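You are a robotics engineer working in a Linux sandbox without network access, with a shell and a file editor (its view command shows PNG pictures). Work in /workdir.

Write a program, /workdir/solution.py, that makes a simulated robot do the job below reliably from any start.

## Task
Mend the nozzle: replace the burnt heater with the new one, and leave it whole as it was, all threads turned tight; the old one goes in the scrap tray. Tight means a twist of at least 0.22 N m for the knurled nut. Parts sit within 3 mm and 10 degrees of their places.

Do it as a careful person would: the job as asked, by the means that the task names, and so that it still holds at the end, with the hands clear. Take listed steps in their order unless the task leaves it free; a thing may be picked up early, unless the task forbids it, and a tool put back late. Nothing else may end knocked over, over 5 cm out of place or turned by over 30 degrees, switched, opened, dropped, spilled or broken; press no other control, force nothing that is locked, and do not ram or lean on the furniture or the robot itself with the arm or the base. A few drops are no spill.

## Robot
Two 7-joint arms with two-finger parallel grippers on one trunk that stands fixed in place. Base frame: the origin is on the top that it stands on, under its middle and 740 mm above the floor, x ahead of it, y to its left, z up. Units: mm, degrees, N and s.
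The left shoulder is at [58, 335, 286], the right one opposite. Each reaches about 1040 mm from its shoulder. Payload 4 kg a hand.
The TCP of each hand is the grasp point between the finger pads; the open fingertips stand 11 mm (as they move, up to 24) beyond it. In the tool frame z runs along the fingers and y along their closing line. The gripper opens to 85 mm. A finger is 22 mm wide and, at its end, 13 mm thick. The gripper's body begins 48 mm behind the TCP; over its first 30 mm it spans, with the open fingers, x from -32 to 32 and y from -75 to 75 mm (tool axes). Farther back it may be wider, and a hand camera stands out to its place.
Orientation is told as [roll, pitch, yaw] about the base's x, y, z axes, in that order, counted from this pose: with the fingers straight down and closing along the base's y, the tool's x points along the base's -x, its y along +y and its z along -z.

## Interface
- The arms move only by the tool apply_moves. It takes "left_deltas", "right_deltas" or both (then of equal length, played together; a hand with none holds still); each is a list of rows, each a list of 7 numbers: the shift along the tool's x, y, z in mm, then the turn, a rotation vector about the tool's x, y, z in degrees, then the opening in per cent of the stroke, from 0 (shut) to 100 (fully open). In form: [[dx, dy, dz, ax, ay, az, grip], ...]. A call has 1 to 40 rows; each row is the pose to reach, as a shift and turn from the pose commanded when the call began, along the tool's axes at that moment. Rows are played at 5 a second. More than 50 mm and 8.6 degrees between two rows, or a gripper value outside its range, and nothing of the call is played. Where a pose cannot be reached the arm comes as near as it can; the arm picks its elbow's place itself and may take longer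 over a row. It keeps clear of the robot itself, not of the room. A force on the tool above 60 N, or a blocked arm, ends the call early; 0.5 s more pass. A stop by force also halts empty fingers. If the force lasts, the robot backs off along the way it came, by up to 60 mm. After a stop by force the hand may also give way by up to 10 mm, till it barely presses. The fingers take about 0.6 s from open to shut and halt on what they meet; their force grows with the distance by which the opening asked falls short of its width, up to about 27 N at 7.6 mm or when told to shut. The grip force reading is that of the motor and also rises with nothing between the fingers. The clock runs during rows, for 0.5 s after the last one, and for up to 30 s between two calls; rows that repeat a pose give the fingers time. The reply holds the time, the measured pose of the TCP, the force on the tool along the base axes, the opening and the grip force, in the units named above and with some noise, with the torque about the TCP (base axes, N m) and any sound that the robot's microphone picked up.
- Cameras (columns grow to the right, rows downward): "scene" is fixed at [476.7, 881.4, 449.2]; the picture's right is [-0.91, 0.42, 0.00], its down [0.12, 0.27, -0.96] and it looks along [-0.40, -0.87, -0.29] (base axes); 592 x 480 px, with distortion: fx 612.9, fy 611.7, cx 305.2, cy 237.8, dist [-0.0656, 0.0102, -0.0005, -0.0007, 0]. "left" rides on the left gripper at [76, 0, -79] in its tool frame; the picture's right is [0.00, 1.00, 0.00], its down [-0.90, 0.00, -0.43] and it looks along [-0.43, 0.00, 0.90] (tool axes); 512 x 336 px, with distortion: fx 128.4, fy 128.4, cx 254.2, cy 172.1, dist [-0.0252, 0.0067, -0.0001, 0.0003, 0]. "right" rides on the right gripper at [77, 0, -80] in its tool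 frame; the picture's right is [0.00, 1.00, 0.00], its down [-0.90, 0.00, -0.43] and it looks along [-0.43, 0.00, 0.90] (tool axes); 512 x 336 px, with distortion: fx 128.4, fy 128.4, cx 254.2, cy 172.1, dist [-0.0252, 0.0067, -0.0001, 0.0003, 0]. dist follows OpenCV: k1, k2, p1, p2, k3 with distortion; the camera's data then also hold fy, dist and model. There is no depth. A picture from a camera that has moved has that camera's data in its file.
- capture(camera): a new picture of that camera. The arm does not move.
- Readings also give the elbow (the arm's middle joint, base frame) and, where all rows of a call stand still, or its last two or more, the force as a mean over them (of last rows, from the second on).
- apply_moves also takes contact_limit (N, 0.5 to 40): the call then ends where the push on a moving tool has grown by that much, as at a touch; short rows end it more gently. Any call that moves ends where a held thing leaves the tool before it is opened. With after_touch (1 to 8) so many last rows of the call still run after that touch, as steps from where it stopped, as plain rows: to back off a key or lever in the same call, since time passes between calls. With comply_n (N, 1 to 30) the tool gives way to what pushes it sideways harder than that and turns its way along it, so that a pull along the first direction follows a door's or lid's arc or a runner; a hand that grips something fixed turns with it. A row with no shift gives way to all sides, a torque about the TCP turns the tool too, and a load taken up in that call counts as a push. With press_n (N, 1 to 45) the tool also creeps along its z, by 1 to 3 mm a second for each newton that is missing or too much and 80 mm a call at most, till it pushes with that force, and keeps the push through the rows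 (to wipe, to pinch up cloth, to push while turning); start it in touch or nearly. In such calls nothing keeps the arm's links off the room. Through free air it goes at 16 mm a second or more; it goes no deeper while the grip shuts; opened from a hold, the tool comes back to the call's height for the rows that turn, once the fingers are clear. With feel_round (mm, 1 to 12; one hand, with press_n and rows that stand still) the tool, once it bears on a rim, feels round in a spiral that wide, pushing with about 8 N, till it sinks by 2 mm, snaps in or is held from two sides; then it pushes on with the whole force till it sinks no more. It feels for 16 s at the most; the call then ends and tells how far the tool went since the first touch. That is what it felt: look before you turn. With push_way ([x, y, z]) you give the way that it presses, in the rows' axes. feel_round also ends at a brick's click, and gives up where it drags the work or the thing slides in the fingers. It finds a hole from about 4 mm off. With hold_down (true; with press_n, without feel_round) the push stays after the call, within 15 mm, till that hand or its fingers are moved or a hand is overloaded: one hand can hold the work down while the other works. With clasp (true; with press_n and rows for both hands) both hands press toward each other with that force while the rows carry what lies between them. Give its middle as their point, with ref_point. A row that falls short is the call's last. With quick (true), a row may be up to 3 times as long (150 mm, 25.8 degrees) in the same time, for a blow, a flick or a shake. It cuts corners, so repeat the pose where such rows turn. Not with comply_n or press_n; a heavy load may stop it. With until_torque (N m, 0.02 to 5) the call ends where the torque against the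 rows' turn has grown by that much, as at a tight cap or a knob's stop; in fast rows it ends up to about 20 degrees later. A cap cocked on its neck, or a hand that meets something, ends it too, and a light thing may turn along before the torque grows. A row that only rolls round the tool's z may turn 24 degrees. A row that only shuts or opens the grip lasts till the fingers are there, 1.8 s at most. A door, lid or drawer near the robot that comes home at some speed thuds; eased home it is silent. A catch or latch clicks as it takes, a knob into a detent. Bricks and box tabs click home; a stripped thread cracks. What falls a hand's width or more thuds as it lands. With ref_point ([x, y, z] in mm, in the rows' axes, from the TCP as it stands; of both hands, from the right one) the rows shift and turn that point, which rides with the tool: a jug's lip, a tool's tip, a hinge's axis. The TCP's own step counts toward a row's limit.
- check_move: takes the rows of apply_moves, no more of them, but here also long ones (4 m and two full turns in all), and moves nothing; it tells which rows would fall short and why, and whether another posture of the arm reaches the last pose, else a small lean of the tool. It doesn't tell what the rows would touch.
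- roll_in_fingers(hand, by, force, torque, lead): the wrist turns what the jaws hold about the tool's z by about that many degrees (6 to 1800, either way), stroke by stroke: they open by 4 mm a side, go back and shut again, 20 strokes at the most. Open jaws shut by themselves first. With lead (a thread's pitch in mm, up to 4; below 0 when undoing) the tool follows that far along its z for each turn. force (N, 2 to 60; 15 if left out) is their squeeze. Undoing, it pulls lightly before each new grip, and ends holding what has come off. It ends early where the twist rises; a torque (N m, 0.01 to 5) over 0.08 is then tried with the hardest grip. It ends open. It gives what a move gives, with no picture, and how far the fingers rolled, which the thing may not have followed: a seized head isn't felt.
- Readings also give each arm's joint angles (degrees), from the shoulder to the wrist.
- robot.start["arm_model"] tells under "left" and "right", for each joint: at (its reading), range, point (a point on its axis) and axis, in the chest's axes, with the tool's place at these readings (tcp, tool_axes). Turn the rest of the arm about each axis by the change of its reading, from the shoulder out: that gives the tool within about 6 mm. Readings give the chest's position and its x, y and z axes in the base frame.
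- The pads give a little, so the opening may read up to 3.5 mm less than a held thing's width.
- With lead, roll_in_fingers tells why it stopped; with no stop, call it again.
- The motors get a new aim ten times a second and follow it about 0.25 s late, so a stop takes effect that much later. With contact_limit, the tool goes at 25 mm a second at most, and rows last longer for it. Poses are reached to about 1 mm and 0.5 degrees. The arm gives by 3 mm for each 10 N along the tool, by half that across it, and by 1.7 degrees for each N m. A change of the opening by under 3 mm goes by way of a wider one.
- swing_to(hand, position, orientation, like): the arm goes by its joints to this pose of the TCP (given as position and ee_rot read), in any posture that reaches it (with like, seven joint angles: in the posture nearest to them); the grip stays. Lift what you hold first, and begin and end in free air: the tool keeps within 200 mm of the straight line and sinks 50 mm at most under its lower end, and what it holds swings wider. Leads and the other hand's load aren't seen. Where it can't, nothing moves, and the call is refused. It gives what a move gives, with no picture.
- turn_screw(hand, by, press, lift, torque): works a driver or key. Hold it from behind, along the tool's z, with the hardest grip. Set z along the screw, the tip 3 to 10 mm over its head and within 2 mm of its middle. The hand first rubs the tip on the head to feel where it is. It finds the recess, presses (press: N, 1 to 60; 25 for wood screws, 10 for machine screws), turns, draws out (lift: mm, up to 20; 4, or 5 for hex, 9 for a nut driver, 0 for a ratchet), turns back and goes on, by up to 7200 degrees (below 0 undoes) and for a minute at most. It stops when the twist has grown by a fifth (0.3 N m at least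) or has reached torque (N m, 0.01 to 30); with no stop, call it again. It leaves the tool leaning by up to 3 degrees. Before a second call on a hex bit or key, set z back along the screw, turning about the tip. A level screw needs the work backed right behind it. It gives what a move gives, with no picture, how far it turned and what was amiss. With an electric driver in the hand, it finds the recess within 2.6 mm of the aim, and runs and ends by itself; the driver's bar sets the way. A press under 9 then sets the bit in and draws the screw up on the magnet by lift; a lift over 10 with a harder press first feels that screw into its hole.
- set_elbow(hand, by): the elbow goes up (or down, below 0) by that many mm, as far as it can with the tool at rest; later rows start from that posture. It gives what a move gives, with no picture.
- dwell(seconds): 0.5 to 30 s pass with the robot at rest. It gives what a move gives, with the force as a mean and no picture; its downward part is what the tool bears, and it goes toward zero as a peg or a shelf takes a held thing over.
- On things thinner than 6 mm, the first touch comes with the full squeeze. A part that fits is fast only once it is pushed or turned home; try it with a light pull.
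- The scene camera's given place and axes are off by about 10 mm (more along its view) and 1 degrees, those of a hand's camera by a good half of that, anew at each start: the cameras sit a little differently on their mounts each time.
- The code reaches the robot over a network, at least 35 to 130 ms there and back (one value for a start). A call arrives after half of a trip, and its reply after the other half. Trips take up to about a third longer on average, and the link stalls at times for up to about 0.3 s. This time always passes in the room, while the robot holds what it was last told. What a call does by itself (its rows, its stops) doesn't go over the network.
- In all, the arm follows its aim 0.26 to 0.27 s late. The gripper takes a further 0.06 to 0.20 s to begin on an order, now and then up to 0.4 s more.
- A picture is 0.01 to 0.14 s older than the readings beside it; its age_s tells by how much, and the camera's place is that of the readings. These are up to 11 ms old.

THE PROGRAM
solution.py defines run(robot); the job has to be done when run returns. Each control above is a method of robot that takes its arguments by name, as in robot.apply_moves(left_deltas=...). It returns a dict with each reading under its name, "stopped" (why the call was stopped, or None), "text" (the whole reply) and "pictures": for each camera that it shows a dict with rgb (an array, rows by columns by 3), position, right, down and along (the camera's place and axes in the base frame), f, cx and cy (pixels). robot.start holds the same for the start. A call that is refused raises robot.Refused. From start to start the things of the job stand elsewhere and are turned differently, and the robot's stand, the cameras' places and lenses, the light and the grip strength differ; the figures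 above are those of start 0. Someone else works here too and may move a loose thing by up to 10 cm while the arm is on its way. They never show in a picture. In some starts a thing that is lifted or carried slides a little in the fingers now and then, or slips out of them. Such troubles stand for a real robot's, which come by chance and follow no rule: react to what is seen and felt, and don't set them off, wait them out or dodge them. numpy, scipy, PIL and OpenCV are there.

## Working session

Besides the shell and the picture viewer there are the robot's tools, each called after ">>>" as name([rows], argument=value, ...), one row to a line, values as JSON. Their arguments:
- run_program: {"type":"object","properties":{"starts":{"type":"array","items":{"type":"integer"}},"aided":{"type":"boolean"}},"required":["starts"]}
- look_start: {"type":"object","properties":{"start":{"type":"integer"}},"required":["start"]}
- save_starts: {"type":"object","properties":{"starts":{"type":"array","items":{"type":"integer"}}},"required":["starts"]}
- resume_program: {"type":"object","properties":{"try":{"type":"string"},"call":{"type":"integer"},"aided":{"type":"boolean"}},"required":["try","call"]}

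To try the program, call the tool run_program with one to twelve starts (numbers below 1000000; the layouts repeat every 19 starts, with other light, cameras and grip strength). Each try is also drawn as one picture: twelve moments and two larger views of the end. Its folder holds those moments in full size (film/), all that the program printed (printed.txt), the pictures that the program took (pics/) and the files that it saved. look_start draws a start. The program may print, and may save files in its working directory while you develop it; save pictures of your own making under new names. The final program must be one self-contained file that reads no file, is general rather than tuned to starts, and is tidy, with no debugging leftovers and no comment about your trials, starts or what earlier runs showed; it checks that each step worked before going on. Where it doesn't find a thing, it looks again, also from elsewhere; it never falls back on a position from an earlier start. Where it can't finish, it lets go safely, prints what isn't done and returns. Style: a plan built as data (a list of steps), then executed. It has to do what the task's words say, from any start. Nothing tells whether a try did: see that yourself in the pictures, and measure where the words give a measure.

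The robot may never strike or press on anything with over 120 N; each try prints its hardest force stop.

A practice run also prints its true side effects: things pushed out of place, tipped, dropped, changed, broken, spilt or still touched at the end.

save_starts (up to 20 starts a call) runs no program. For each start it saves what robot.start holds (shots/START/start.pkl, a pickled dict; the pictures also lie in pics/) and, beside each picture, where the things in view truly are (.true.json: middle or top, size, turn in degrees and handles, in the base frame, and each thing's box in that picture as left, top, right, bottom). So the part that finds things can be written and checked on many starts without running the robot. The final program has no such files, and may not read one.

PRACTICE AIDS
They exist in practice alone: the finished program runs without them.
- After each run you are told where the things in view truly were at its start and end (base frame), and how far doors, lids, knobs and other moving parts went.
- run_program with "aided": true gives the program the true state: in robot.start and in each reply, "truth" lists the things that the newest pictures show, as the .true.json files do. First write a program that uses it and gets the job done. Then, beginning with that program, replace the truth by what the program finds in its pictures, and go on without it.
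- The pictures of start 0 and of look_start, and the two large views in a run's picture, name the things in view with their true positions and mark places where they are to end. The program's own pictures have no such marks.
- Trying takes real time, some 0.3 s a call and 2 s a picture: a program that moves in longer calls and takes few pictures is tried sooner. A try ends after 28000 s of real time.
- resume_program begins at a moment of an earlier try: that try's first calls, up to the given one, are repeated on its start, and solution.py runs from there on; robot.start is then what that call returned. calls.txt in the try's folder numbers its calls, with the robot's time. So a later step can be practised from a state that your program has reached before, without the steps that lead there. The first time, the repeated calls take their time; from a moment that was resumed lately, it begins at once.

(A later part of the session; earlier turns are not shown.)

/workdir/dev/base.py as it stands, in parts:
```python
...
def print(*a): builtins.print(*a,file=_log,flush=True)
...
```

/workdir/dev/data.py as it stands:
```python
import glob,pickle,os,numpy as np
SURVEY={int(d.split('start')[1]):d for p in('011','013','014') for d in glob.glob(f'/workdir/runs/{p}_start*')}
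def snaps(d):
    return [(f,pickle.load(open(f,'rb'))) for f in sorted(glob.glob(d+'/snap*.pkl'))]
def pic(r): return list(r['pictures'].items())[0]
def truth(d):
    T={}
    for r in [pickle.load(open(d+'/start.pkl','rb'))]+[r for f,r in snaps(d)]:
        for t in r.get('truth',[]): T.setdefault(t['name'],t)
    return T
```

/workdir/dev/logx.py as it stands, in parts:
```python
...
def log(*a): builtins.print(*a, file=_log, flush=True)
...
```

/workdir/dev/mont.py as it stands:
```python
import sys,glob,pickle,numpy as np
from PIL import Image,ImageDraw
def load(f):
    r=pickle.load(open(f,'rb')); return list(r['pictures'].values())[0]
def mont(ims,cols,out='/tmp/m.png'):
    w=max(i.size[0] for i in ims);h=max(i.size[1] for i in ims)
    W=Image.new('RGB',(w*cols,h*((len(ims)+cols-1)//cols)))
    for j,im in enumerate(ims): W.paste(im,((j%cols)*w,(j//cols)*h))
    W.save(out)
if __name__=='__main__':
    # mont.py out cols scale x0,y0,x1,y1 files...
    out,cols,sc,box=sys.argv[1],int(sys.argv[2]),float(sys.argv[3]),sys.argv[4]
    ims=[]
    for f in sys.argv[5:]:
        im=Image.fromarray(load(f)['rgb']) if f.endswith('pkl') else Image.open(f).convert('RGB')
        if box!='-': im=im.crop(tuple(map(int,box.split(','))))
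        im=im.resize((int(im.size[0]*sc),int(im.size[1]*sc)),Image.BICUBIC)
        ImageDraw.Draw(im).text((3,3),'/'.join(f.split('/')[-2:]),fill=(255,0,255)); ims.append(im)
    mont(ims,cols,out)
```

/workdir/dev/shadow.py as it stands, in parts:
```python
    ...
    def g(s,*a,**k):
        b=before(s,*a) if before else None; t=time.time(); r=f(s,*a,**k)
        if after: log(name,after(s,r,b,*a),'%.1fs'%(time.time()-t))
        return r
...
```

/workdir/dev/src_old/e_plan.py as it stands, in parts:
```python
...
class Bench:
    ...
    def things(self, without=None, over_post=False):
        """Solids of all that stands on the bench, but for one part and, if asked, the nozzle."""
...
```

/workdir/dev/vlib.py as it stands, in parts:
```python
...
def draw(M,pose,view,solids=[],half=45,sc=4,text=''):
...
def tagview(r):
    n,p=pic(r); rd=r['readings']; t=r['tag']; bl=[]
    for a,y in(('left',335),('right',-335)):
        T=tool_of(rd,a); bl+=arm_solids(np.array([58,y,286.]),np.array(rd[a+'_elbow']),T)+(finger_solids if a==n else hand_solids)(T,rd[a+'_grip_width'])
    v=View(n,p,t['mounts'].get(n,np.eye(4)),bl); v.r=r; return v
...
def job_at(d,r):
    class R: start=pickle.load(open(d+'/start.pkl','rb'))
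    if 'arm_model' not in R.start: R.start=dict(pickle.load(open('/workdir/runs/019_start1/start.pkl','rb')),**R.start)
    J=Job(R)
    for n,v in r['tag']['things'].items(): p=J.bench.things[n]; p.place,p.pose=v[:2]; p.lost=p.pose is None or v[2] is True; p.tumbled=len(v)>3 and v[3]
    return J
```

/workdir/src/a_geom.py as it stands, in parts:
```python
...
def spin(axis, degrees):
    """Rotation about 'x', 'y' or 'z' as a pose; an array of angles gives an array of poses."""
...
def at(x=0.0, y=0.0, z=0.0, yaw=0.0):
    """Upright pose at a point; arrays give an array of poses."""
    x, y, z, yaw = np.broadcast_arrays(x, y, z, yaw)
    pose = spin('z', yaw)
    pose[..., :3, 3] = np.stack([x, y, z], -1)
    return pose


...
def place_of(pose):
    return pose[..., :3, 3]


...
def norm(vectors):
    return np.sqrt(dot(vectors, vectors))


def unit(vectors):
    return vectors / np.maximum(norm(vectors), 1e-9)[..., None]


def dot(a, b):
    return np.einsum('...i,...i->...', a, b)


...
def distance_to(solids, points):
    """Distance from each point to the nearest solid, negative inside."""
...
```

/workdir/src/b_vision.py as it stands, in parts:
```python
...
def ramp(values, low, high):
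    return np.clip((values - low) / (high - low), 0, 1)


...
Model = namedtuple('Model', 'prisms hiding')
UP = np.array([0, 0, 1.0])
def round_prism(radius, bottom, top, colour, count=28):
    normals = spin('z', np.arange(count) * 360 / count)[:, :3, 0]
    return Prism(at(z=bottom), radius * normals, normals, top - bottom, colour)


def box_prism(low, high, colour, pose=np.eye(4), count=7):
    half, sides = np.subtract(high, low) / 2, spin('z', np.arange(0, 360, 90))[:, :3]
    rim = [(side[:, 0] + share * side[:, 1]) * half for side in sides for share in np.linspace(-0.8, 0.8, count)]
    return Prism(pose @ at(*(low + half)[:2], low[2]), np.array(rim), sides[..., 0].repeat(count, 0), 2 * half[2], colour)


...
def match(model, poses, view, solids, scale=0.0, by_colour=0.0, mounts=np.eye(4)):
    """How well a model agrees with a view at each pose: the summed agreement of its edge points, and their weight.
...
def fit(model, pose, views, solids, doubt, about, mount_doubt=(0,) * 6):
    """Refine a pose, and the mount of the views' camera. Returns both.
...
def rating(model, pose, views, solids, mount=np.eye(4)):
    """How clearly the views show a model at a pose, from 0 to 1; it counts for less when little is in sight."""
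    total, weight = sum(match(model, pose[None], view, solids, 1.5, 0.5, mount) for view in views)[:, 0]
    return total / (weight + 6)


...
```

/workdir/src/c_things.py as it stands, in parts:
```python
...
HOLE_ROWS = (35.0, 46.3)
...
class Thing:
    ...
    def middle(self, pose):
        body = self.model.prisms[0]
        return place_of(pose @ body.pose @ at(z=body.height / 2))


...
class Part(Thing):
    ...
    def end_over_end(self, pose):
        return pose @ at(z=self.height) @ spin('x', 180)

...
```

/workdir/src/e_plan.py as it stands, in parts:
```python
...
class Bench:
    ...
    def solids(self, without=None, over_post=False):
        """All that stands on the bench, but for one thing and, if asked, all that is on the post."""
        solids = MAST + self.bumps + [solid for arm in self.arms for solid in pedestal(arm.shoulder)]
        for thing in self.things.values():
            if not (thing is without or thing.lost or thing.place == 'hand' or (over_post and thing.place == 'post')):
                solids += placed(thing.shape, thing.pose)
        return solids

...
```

```bash
cd /workdir; cut -c1-330 runs/030_start207/log.txt | sed 's/ q\[[^]]*\]//'
```

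```text
   #176 apply l t405/1 p[121.2 -100.7 177.2] r[-0.1 0.2 150.6] F[-0.7 0.7 0.4] T-0.03 w36.8  
   #177 apply l t407/4 p[120.6 -99.7 162.2] r[0.1 0.4 150.7] F[0.5 -1.0 0.4] T0.00 w36.8 STOP 6: touch 
TRY 0 0 above 12.6
   #178 apply l t415/17 p[122.3 -101.3 152.2] r[0.1 -0.1 150.6] F[0.4 -1.22 2.56] T0.02 w36.8 STOP 3: it sank and bears again or is held from two sides {'the left tool went since the first touch': [1.6 -1.6 -9.8]}
FEEL dt 8.1 above 2.6 ['the left tool went since the first touch: [1.6, -1.6, -9.8]', 'stopped in row 3 (left hand): it sank and bears again, or is held from two sides; the commanded pose is now the measured one']
   truth ([120.0, -100.0, 132.0], 0)
   #179 apply l t417/22 p[122.1 -101.1 175.8] r[0.2 0.0 150.6] F[0.1 -0.9 5.1] T-0.03 w0.0 STOP 2: the held thing left the tool 
   #180 apply l t418/23 p[122.2 -101.1 175.8] r[0.7 -0.1 150.5] F[-2.5 0.4 7.1] T0.02 w0.0  
   #181 apply l t419/25 p[123.0 -100.1 175.8] r[0.8 -0.1 150.5] F[-0.2 0.0 1.1] T0.00 w0.0 STOP 3: touch 
TRY 2 0 above 26.2
   #182 apply l t432/37 p[124.1 -99.7 175.7] r[0.4 -0.2 150.5] F[-0.59 0.42 4.05] T-0.02 w0.0  
FEEL dt 12.6 above 26.1 []
   truth ([120.0, -100.0, 132.0], 0)
   #183 apply l t433/40 p[125.4 -99.0 193.9] r[0.4 -0.1 150.5] F[-0.6 -0.4 0.1] T0.00 w0.0  
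   #184 apply l t434/41 p[121.1 -98.6 175.9] r[-0.1 0.2 150.5] F[0.1 0.1 0.0] T0.02 w0.0 STOP 1: the force on the tool passed its limit at 60 N (the readings are from after the stop) {'stops so far': '1 the hardest at 60 N'}
   #185 apply l t435/42 p[121.2 -98.5 175.8] r[-0.1 0.2 150.5] F[0.4 -0.1 0.2] T-0.01 w0.0 STOP 3: touch {'stops so far': '1 the hardest at 60 N'}
TRY 0 2 above 26.2
   #186 apply l t452/59 p[119.6 -95.3 175.8] r[0.2 -0.3 150.5] F[-2.04 -0.54 3.96] T0.01 w0.0  {'the left tool went since the first touch': [-1.5 3.1 -0.1] 'stops so far': '1 the hardest at 60 N'}
FEEL dt 17.2 above 26.2 ['the left tool went since the first touch: [-1.5, 3.1, -0.1]', 'stops so far: 1, the hardest at 60 N']
   truth ([120.0, -100.0, 132.0], 0)
   #187 apply l t454/62 p[120.7 -94.5 193.8] r[0.0 -0.2 150.5] F[-0.4 0.7 0.8] T-0.02 w0.0  {'stops so far': '1 the hardest at 60 N'}
   #188 apply l t455/63 p[119.1 -98.3 175.9] r[-0.1 0.3 150.5] F[-0.6 3.5 8.0] T-0.02 w0.0  {'stops so far': '1 the hardest at 60 N'}
   #189 apply l t456/64 p[119.7 -98.8 175.8] r[-0.1 0.2 150.5] F[-0.5 0.2 0.9] T0.01 w0.0 STOP 3: touch {'stops so far': '1 the hardest at 60 N'}
TRY -2.5 0 above 26.2
   #190 apply l t473/80 p[118.1 -100.9 176.0] r[-0.1 0.3 150.5] F[-0.01 0.48 2.16] T-0.01 w0.0  {'the left tool went since the first touch': [-1.8 -2.1 0.0] 'stops so far': '1 the hardest at 60 N'}
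FEEL dt 17.3 above 26.4 ['the left tool went since the first touch: [-1.8, -2.1, 0.0]', 'stops so far: 1, the hardest at 60 N']
   truth ([120.0, -100.0, 132.0], 0)
   #191 apply l t475/84 p[117.2 -100.4 194.1] r[0.0 0.3 150.5] F[-0.3 0.5 0.4] T0.00 w0.0  {'stops so far': '1 the hardest at 60 N'}
   #192 apply l t475/85 p[120.6 -104.1 175.9] r[0.1 -0.2 150.4] F[-1.4 0.4 4.5] T0.04 w0.0  {'stops so far': '1 the hardest at 60 N'}
   #193 apply l t476/86 p[120.9 -103.3 175.9] r[-0.1 -0.2 150.5] F[-0.1 0.6 1.0] T0.00 w0.0 STOP 3: touch {'stops so far': '1 the hardest at 60 N'}
TRY 0 -2.5 above 26.3
   #194 apply l t494/102 p[122.1 -105.2 175.6] r[0.0 -0.1 150.5] F[0.1 0.51 2.07] T-0.01 w0.0  {'the left tool went since the first touch': [1.8 -2.5 -0.1] 'stops so far': '1 the hardest at 60 N'}
FEEL dt 17.3 above 26.0 ['the left tool went since the first touch: [1.8, -2.5, -0.1]', 'stops so far: 1, the hardest at 60 N']
   truth ([120.0, -100.0, 132.0], 0)
   #195 apply l t495/105 p[122.6 -105.1 195.0] r[0.1 -0.1 150.5] F[0.0 -0.1 -0.6] T0.01 w0.0  {'stops so far': '1 the hardest at 60 N'}
   #196 apply l t496/106 p[125.7 -98.6 175.7] r[0.2 -0.1 150.4] F[-0.7 -1.7 3.9] T-0.02 w0.0  {'stops so far': '1 the hardest at 60 N'}
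   #197 apply l t497/107 p[125.4 -98.3 175.8] r[0.0 -0.2 150.5] F[0.0 0.0 0.9] T-0.02 w0.0 STOP 3: touch {'stops so far': '1 the hardest at 60 N'}
TRY 3 3 above 26.2
   #198 apply l t514/124 p[122.0 -97.9 175.8] r[-0.2 0.0 150.5] F[0.1 -0.5 4.11] T0.02 w0.0  {'the left tool went since the first touch': [-3.5 0.4 0.0] 'stops so far': '1 the hardest at 60 N'}
FEEL dt 17.3 above 26.2 ['the left tool went since the first touch: [-3.5, 0.4, 0.0]', 'stops so far: 1, the hardest at 60 N']
   truth ([120.0, -100.0, 132.0], 0)
   #199 apply l t516/128 p[122.9 -97.0 194.9] r[-0.2 0.0 150.5] F[0.1 -0.5 -0.6] T0.02 w0.0  {'stops so far': '1 the hardest at 60 N'}
   #200 apply l t517/129 p[119.5 -98.2 175.8] r[0.2 0.1 150.6] F[1.6 1.0 4.1] T0.00 w0.0  {'stops so far': '1 the hardest at 60 N'}
   #201 apply l t518/130 p[119.3 -98.1 175.8] r[0.1 -0.1 150.5] F[-0.4 0.6 1.6] T-0.05 w0.0 STOP 3: touch {'stops so far': '1 the hardest at 60 N'}
TRY -3 2 above 26.2
   #202 apply l t535/148 p[121.9 -94.8 175.9] r[0.4 -0.1 150.4] F[-1.46 0.22 5.99] T-0.03 w0.0  {'the left tool went since the first touch': [2.3 3.3 0.0] 'stops so far': '1 the hardest at 60 N'}
FEEL dt 17.3 above 26.3 ['the left tool went since the first touch: [2.3, 3.3, 0.0]', 'stops so far: 1, the hardest at 60 N']
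   truth ([120.0, -100.0, 132.0], 0)
   #203 apply l t536/151 p[123.7 -93.9 192.9] r[0.2 0.0 150.5] F[0.3 0.0 -0.5] T0.05 w0.0  {'stops so far': '1 the hardest at 60 N'}
```

```bash
cd /workdir && export OMP_NUM_THREADS=1
cat > dev/t.py <<'E'
from vlib import *
d='/workdir/runs/029_start205'
V=[]
for f in sorted(glob.glob(d+'/snap*.pkl'))[24:64]:
    r=pickle.load(open(f,'rb')); v=tagview(r); v.f=f; V.append(v)
J=job_at(d,r); g=J.bench.things['guard']; sol=J.bench.solids(g)
_edges=edges
def edges(prism,eyes):
    if prism.height!=4.0: return _edges(prism,eyes)
    facing=(dot(unit(eyes[:,None]-prism.rim),prism.normals)>FACE).astype(int)
    pts=np.vstack([prism.rim+prism.height*UP,prism.rim]); out=np.repeat([UP,-UP],len(prism.rim),0)
    return np.broadcast_to(pts,(len(eyes),)+pts.shape),np.broadcast_to(out,(len(eyes),)+pts.shape),np.hstack([facing,facing])
FACE=0.6
body=round_prism(25.8,0,59,''); bore=round_prism(21.8,59,59,'dark',20); bore2=bore._replace(pose=g.end_over_end(at())@bore.pose)
bands=[round_prism(26,h-2,h+2,'dark',48) for h in HOLE_ROWS]
M={'body':Model([body],[]),'bodyw':Model([body._replace(colour='white')],[]),'bore':Model([bore,bore2],[]),'bands':Model(bands,[]),'all':Model([body,bore,bore2]+bands,[])}
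P=at(38,91,26,-15)@spin('y',90)@at(z=-30)
good=[v for v in V if match(M['all'],P[None],v,sol,1.5,0.5)[1,0]>50 and norm(place_of(v.frame-P))<400]
P,_=fit(M['all'],P,good,sol,(3,3,1,0,0,5),at(38,91,26)); print(g.middle(P),P[:3,2])
for v in good:
    print(v.f[-16:-4],'%.0f'%norm(place_of(v.frame-P)),*['%s %.2f/%.0f'%(k,t/(w+1e-6),w) for k,m in M.items() for t,w in [match(m,P[None],v,sol,1.5,0.5)[:,0]]],'| flipped bands %.2f'%rating(M['bands'],g.end_over_end(P),[v],sol))
mont([draw(M['all']._replace(prisms=M['all'].prisms+[body]),P,v,sol,30,5,v.f[-16:-4]) for v in good[:12]],4,'/tmp/a.png')
E
python dev/t.py
```

```text
[38.98 92.04 24.38] [ 0.98 -0.18  0.  ]
snap024_left 367 body 0.40/40 bodyw 0.32/40 bore 0.33/20 bands 0.13/104 all 0.22/164 | flipped bands 0.07
snap027_left 357 body 0.52/31 bodyw 0.49/31 bore 0.32/20 bands 0.26/96 all 0.32/146 | flipped bands 0.06
snap029_left 358 body 0.29/42 bodyw 0.20/42 bore 0.36/20 bands 0.08/104 all 0.17/166 | flipped bands 0.07
snap031_left 323 body 0.40/40 bodyw 0.30/40 bore 0.37/19 bands 0.17/105 all 0.25/164 | flipped bands 0.09
snap032_left 399 body 0.46/16 bodyw 0.40/16 bore 0.32/9 bands 0.20/44 all 0.28/69 | flipped bands 0.06
snap034_left 315 body 0.35/42 bodyw 0.19/42 bore 0.36/20 bands 0.15/100 all 0.23/162 | flipped bands 0.07
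snap036_left 346 body 0.42/40 bodyw 0.29/40 bore 0.30/18 bands 0.15/102 all 0.24/160 | flipped bands 0.08
snap042_left 376 body 0.57/23 bodyw 0.54/23 bore 0.36/12 bands 0.27/61 all 0.36/96 | flipped bands 0.06
snap044_left 356 body 0.46/18 bodyw 0.34/18 bore 0.21/20 bands 0.20/42 all 0.26/80 | flipped bands 0.00
snap046_left 317 body 0.41/42 bodyw 0.31/42 bore 0.20/20 bands 0.14/104 all 0.22/165 | flipped bands 0.04
snap048_left 361 body 0.35/32 bodyw 0.26/32 bore 0.42/20 bands 0.20/104 all 0.26/156 | flipped bands 0.13
snap049_left 356 body 0.54/36 bodyw 0.48/36 bore 0.43/20 bands 0.11/103 all 0.25/159 | flipped bands 0.08
snap050_left 368 body 0.35/39 bodyw 0.24/39 bore 0.37/18 bands 0.12/102 all 0.20/159 | flipped bands 0.08
snap053_left 380 body 0.39/13 bodyw 0.36/13 bore 0.31/11 bands 0.17/30 all 0.25/54 | flipped bands 0.04
snap054_left 338 body 0.29/41 bodyw 0.18/41 bore 0.39/20 bands 0.08/102 all 0.17/164 | flipped bands 0.07
snap056_left 326 body 0.43/41 bodyw 0.33/41 bore 0.15/20 bands 0.16/102 all 0.23/163 | flipped bands 0.05
snap058_left 297 body 0.42/24 bodyw 0.34/24 bore 0.25/20 bands 0.19/103 all 0.24/147 | flipped bands 0.08
```

View /tmp/a.png

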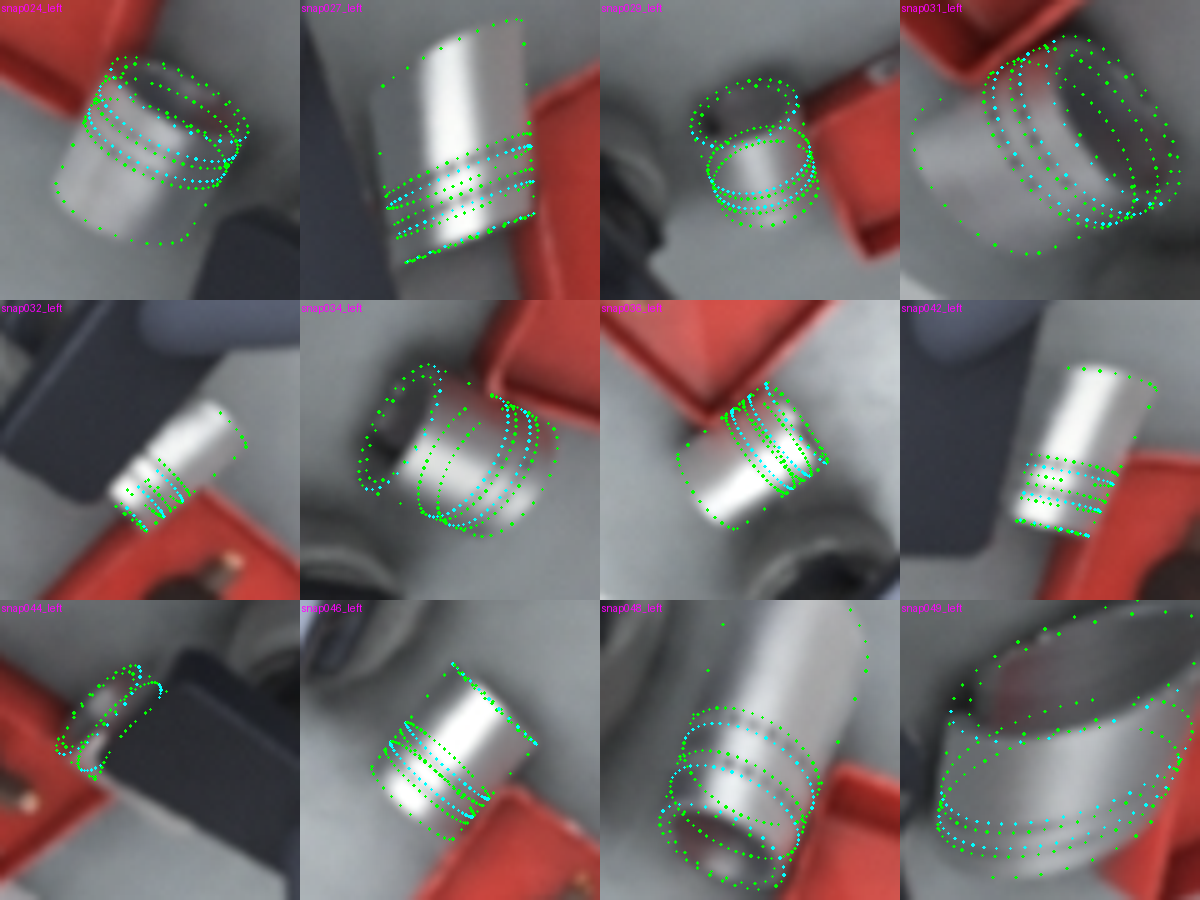

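```bash
cd /workdir && export OMP_NUM_THREADS=1 && cat > dev/t.py <<'E'
from vlib import *
d='/workdir/runs/029_start205'
V=[]
for f in sorted(glob.glob(d+'/snap*.pkl'))[24:60]:
    r=pickle.load(open(f,'rb')); v=tagview(r); v.f=f; V.append(v)
    b=v.rgb.min(-1); lb=np.log(b+0.05)
    med=cv2.medianBlur(np.uint8(np.clip(b*100,0,255)),41)/100.
    v.maps['shine']=np.float32(ramp(b/(med+0.03),1.1,1.5))
    v.maps['log']=np.float32(2*lb)
J=job_at(d,r); g=J.bench.things['guard']; sol=J.bench.solids(g)
body=round_prism(25.8,0,59,''); bore=round_prism(21.8,59,59,'dark',20); bore2=bore._replace(pose=g.end_over_end(at())@bore.pose)
def stripe(c,w,top=22): return box_prism((-29,-w,top),(29,w,top),c,at(z=30)@spin('y',-90))
M={'body':[body],'bodyw':[body._replace(colour='log')],'bodys':[body._replace(colour='shine')],'b+bore':[body,bore,bore2],'core':[round_prism(13,0,59,'log',14)],'stripe':[stripe('log',12)],'stripe_s':[stripe('shine',12)],
   'b+bore+st':[body,bore,bore2,stripe('log',12)],'bw+bore+st':[body._replace(colour='log'),bore,bore2,stripe('log',12)]}
M={k:Model(m,[]) for k,m in M.items()}
mid=np.array([39,92,26.]); P=at(*mid,-10.4)@spin('y',90)@at(z=-30)
st=at(z=26,yaw=np.arange(0,180,15))@spin('y',90)@at(z=-30)
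gr=np.array([(x,y,0) for x in range(-100,260,7) for y in range(-300,260,7)],float); gr=gr[distance_to(sol,gr+(0,0,26))>18]
cells=[gr[(np.floor(gr[:,:2]/35)==c).all(1)] for c in np.unique(np.floor(gr[:,:2]/35),axis=0)]
S={k:[] for k in M}
use=[0,3,5,7,10,12,18,22]
for k,m in M.items():
    T=[]
    for i in use:
        T.append(np.concatenate([match(m,np.concatenate(at(*c[np.argsort(norm(c-c.mean(0)))].T)[:,None]@st),V[i],sol,4,0.8) for c in cells],1))
    Q=np.concatenate([np.concatenate(at(*c[np.argsort(norm(c-c.mean(0)))].T)[:,None]@st) for c in cells]); near=norm(place_of(Q@at(z=30))-mid)
    T=np.array(T); out=[]
    for sel in [[j] for j in range(len(use))]+[[j,j+1,j+2] for j in range(0,len(use)-2,2)]:
        t=T[sel].sum(0); r_=t[0]/(t[1]+10*len(sel)); out.append('%.2f/%.2f'%(r_[near<9].max(),r_[near>45].max()))
    print('%-11s'%k,*out,flush=True)
E
time timeout 570 python dev/t.py
```

```text
body        0.32/0.44 0.42/0.45 0.28/0.45 0.35/0.48 0.35/0.45 0.35/0.48 0.40/0.45 0.35/0.43 0.33/0.40 0.31/0.42 0.35/0.37
bodyw       0.25/0.44 0.41/0.42 0.19/0.43 0.22/0.47 0.23/0.46 0.26/0.54 0.44/0.37 0.31/0.45 0.25/0.32 0.21/0.31 0.26/0.26
bodys       0.17/0.35 0.36/0.29 0.10/0.34 0.11/0.30 0.14/0.36 0.17/0.47 0.39/0.22 0.20/0.24 0.20/0.19 0.11/0.19 0.21/0.18
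b+bore      0.33/0.49 0.41/0.49 0.30/0.45 0.38/0.50 0.34/0.48 0.34/0.53 0.37/0.49 0.33/0.51 0.31/0.37 0.31/0.38 0.31/0.34
core        0.32/0.37 0.40/0.37 0.27/0.42 0.29/0.39 0.26/0.40 0.33/0.38 0.36/0.35 0.50/0.36 0.27/0.25 0.25/0.24 0.28/0.25
stripe      0.38/0.40 0.56/0.40 0.40/0.45 0.37/0.41 0.48/0.44 0.48/0.42 0.53/0.38 0.57/0.36 0.43/0.28 0.39/0.30 0.48/0.30
stripe_s    0.36/0.36 0.50/0.39 0.37/0.41 0.25/0.34 0.35/0.39 0.38/0.35 0.48/0.25 0.54/0.27 0.41/0.20 0.29/0.20 0.38/0.21
b+bore+st   0.39/0.55 0.56/0.46 0.37/0.43 0.41/0.46 0.43/0.48 0.39/0.48 0.48/0.43 0.41/0.42 0.40/0.32 0.37/0.32 0.41/0.30
bw+bore+st  0.35/0.51 0.55/0.44 0.30/0.38 0.35/0.43 0.33/0.54 0.30/0.53 0.49/0.42 0.37/0.40 0.36/0.26 0.29/0.28 0.33/0.23
real	2m43.508s
user	2m41.322s
sys	0m2.167s
```

```bash
cd /workdir && wc -l src/*.py && ls dev runs | head -120
```

```text
  211 src/a_geom.py
  209 src/b_vision.py
  122 src/c_things.py
  227 src/d_arm.py
  227 src/e_plan.py
  154 src/f_eyes.py
  385 src/g_job.py
 1535 total
dev:
base.py
build.sh
cam.py
data.py
dims.py
e1.py
e10.py
e2.py
e3.py
e4.py
e5.py
e6.py
e7.py
e8.py
e9.py
ed.py
fake.py
fallback_v1.py
gd.py
holds.py
leaf.py
lg.sh
logx.py
map.py
mkresume.py
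mont.py
offplan.py
ov.py
p1.py
p2.py
p3.py
plugs.py
prof.py
res.py
seat.py
selfc.py
shadow.py
src_old
src_v1
src_v2
src_v3
t.py
trutheyes.py
vlib.py
vt.py

runs:
003_start7
004_start7
005_start7
006_start7
007_start7
008_start7
009_start7
010_start0
010_start16
010_start18
010_start2
011_start0
011_start16
011_start18
011_start2
012_start2
013_start1
013_start10
013_start2
013_start3
013_start4
013_start5
013_start6
013_start7
013_start8
013_start9
014_start11
014_start12
014_start13
014_start14
014_start15
014_start17
015_start1
016_start1
017_start16
017_start2
017_start8
018_start2
019_start1
020_start1
021_start1
022_start1
023_start0
023_start2
024_start27
024_start31
024_start33
024_start35
025_start8
026_start1
026_start27
026_start33
026_start37
027_start21
027_start30
027_start33
027_start46
028_start101
028_start102
028_start104
028_start105
029_start200
029_start201
029_start202
029_start203
029_start204
029_start205
029_start206
029_start207
029_start208
029_start209
029_start210
```

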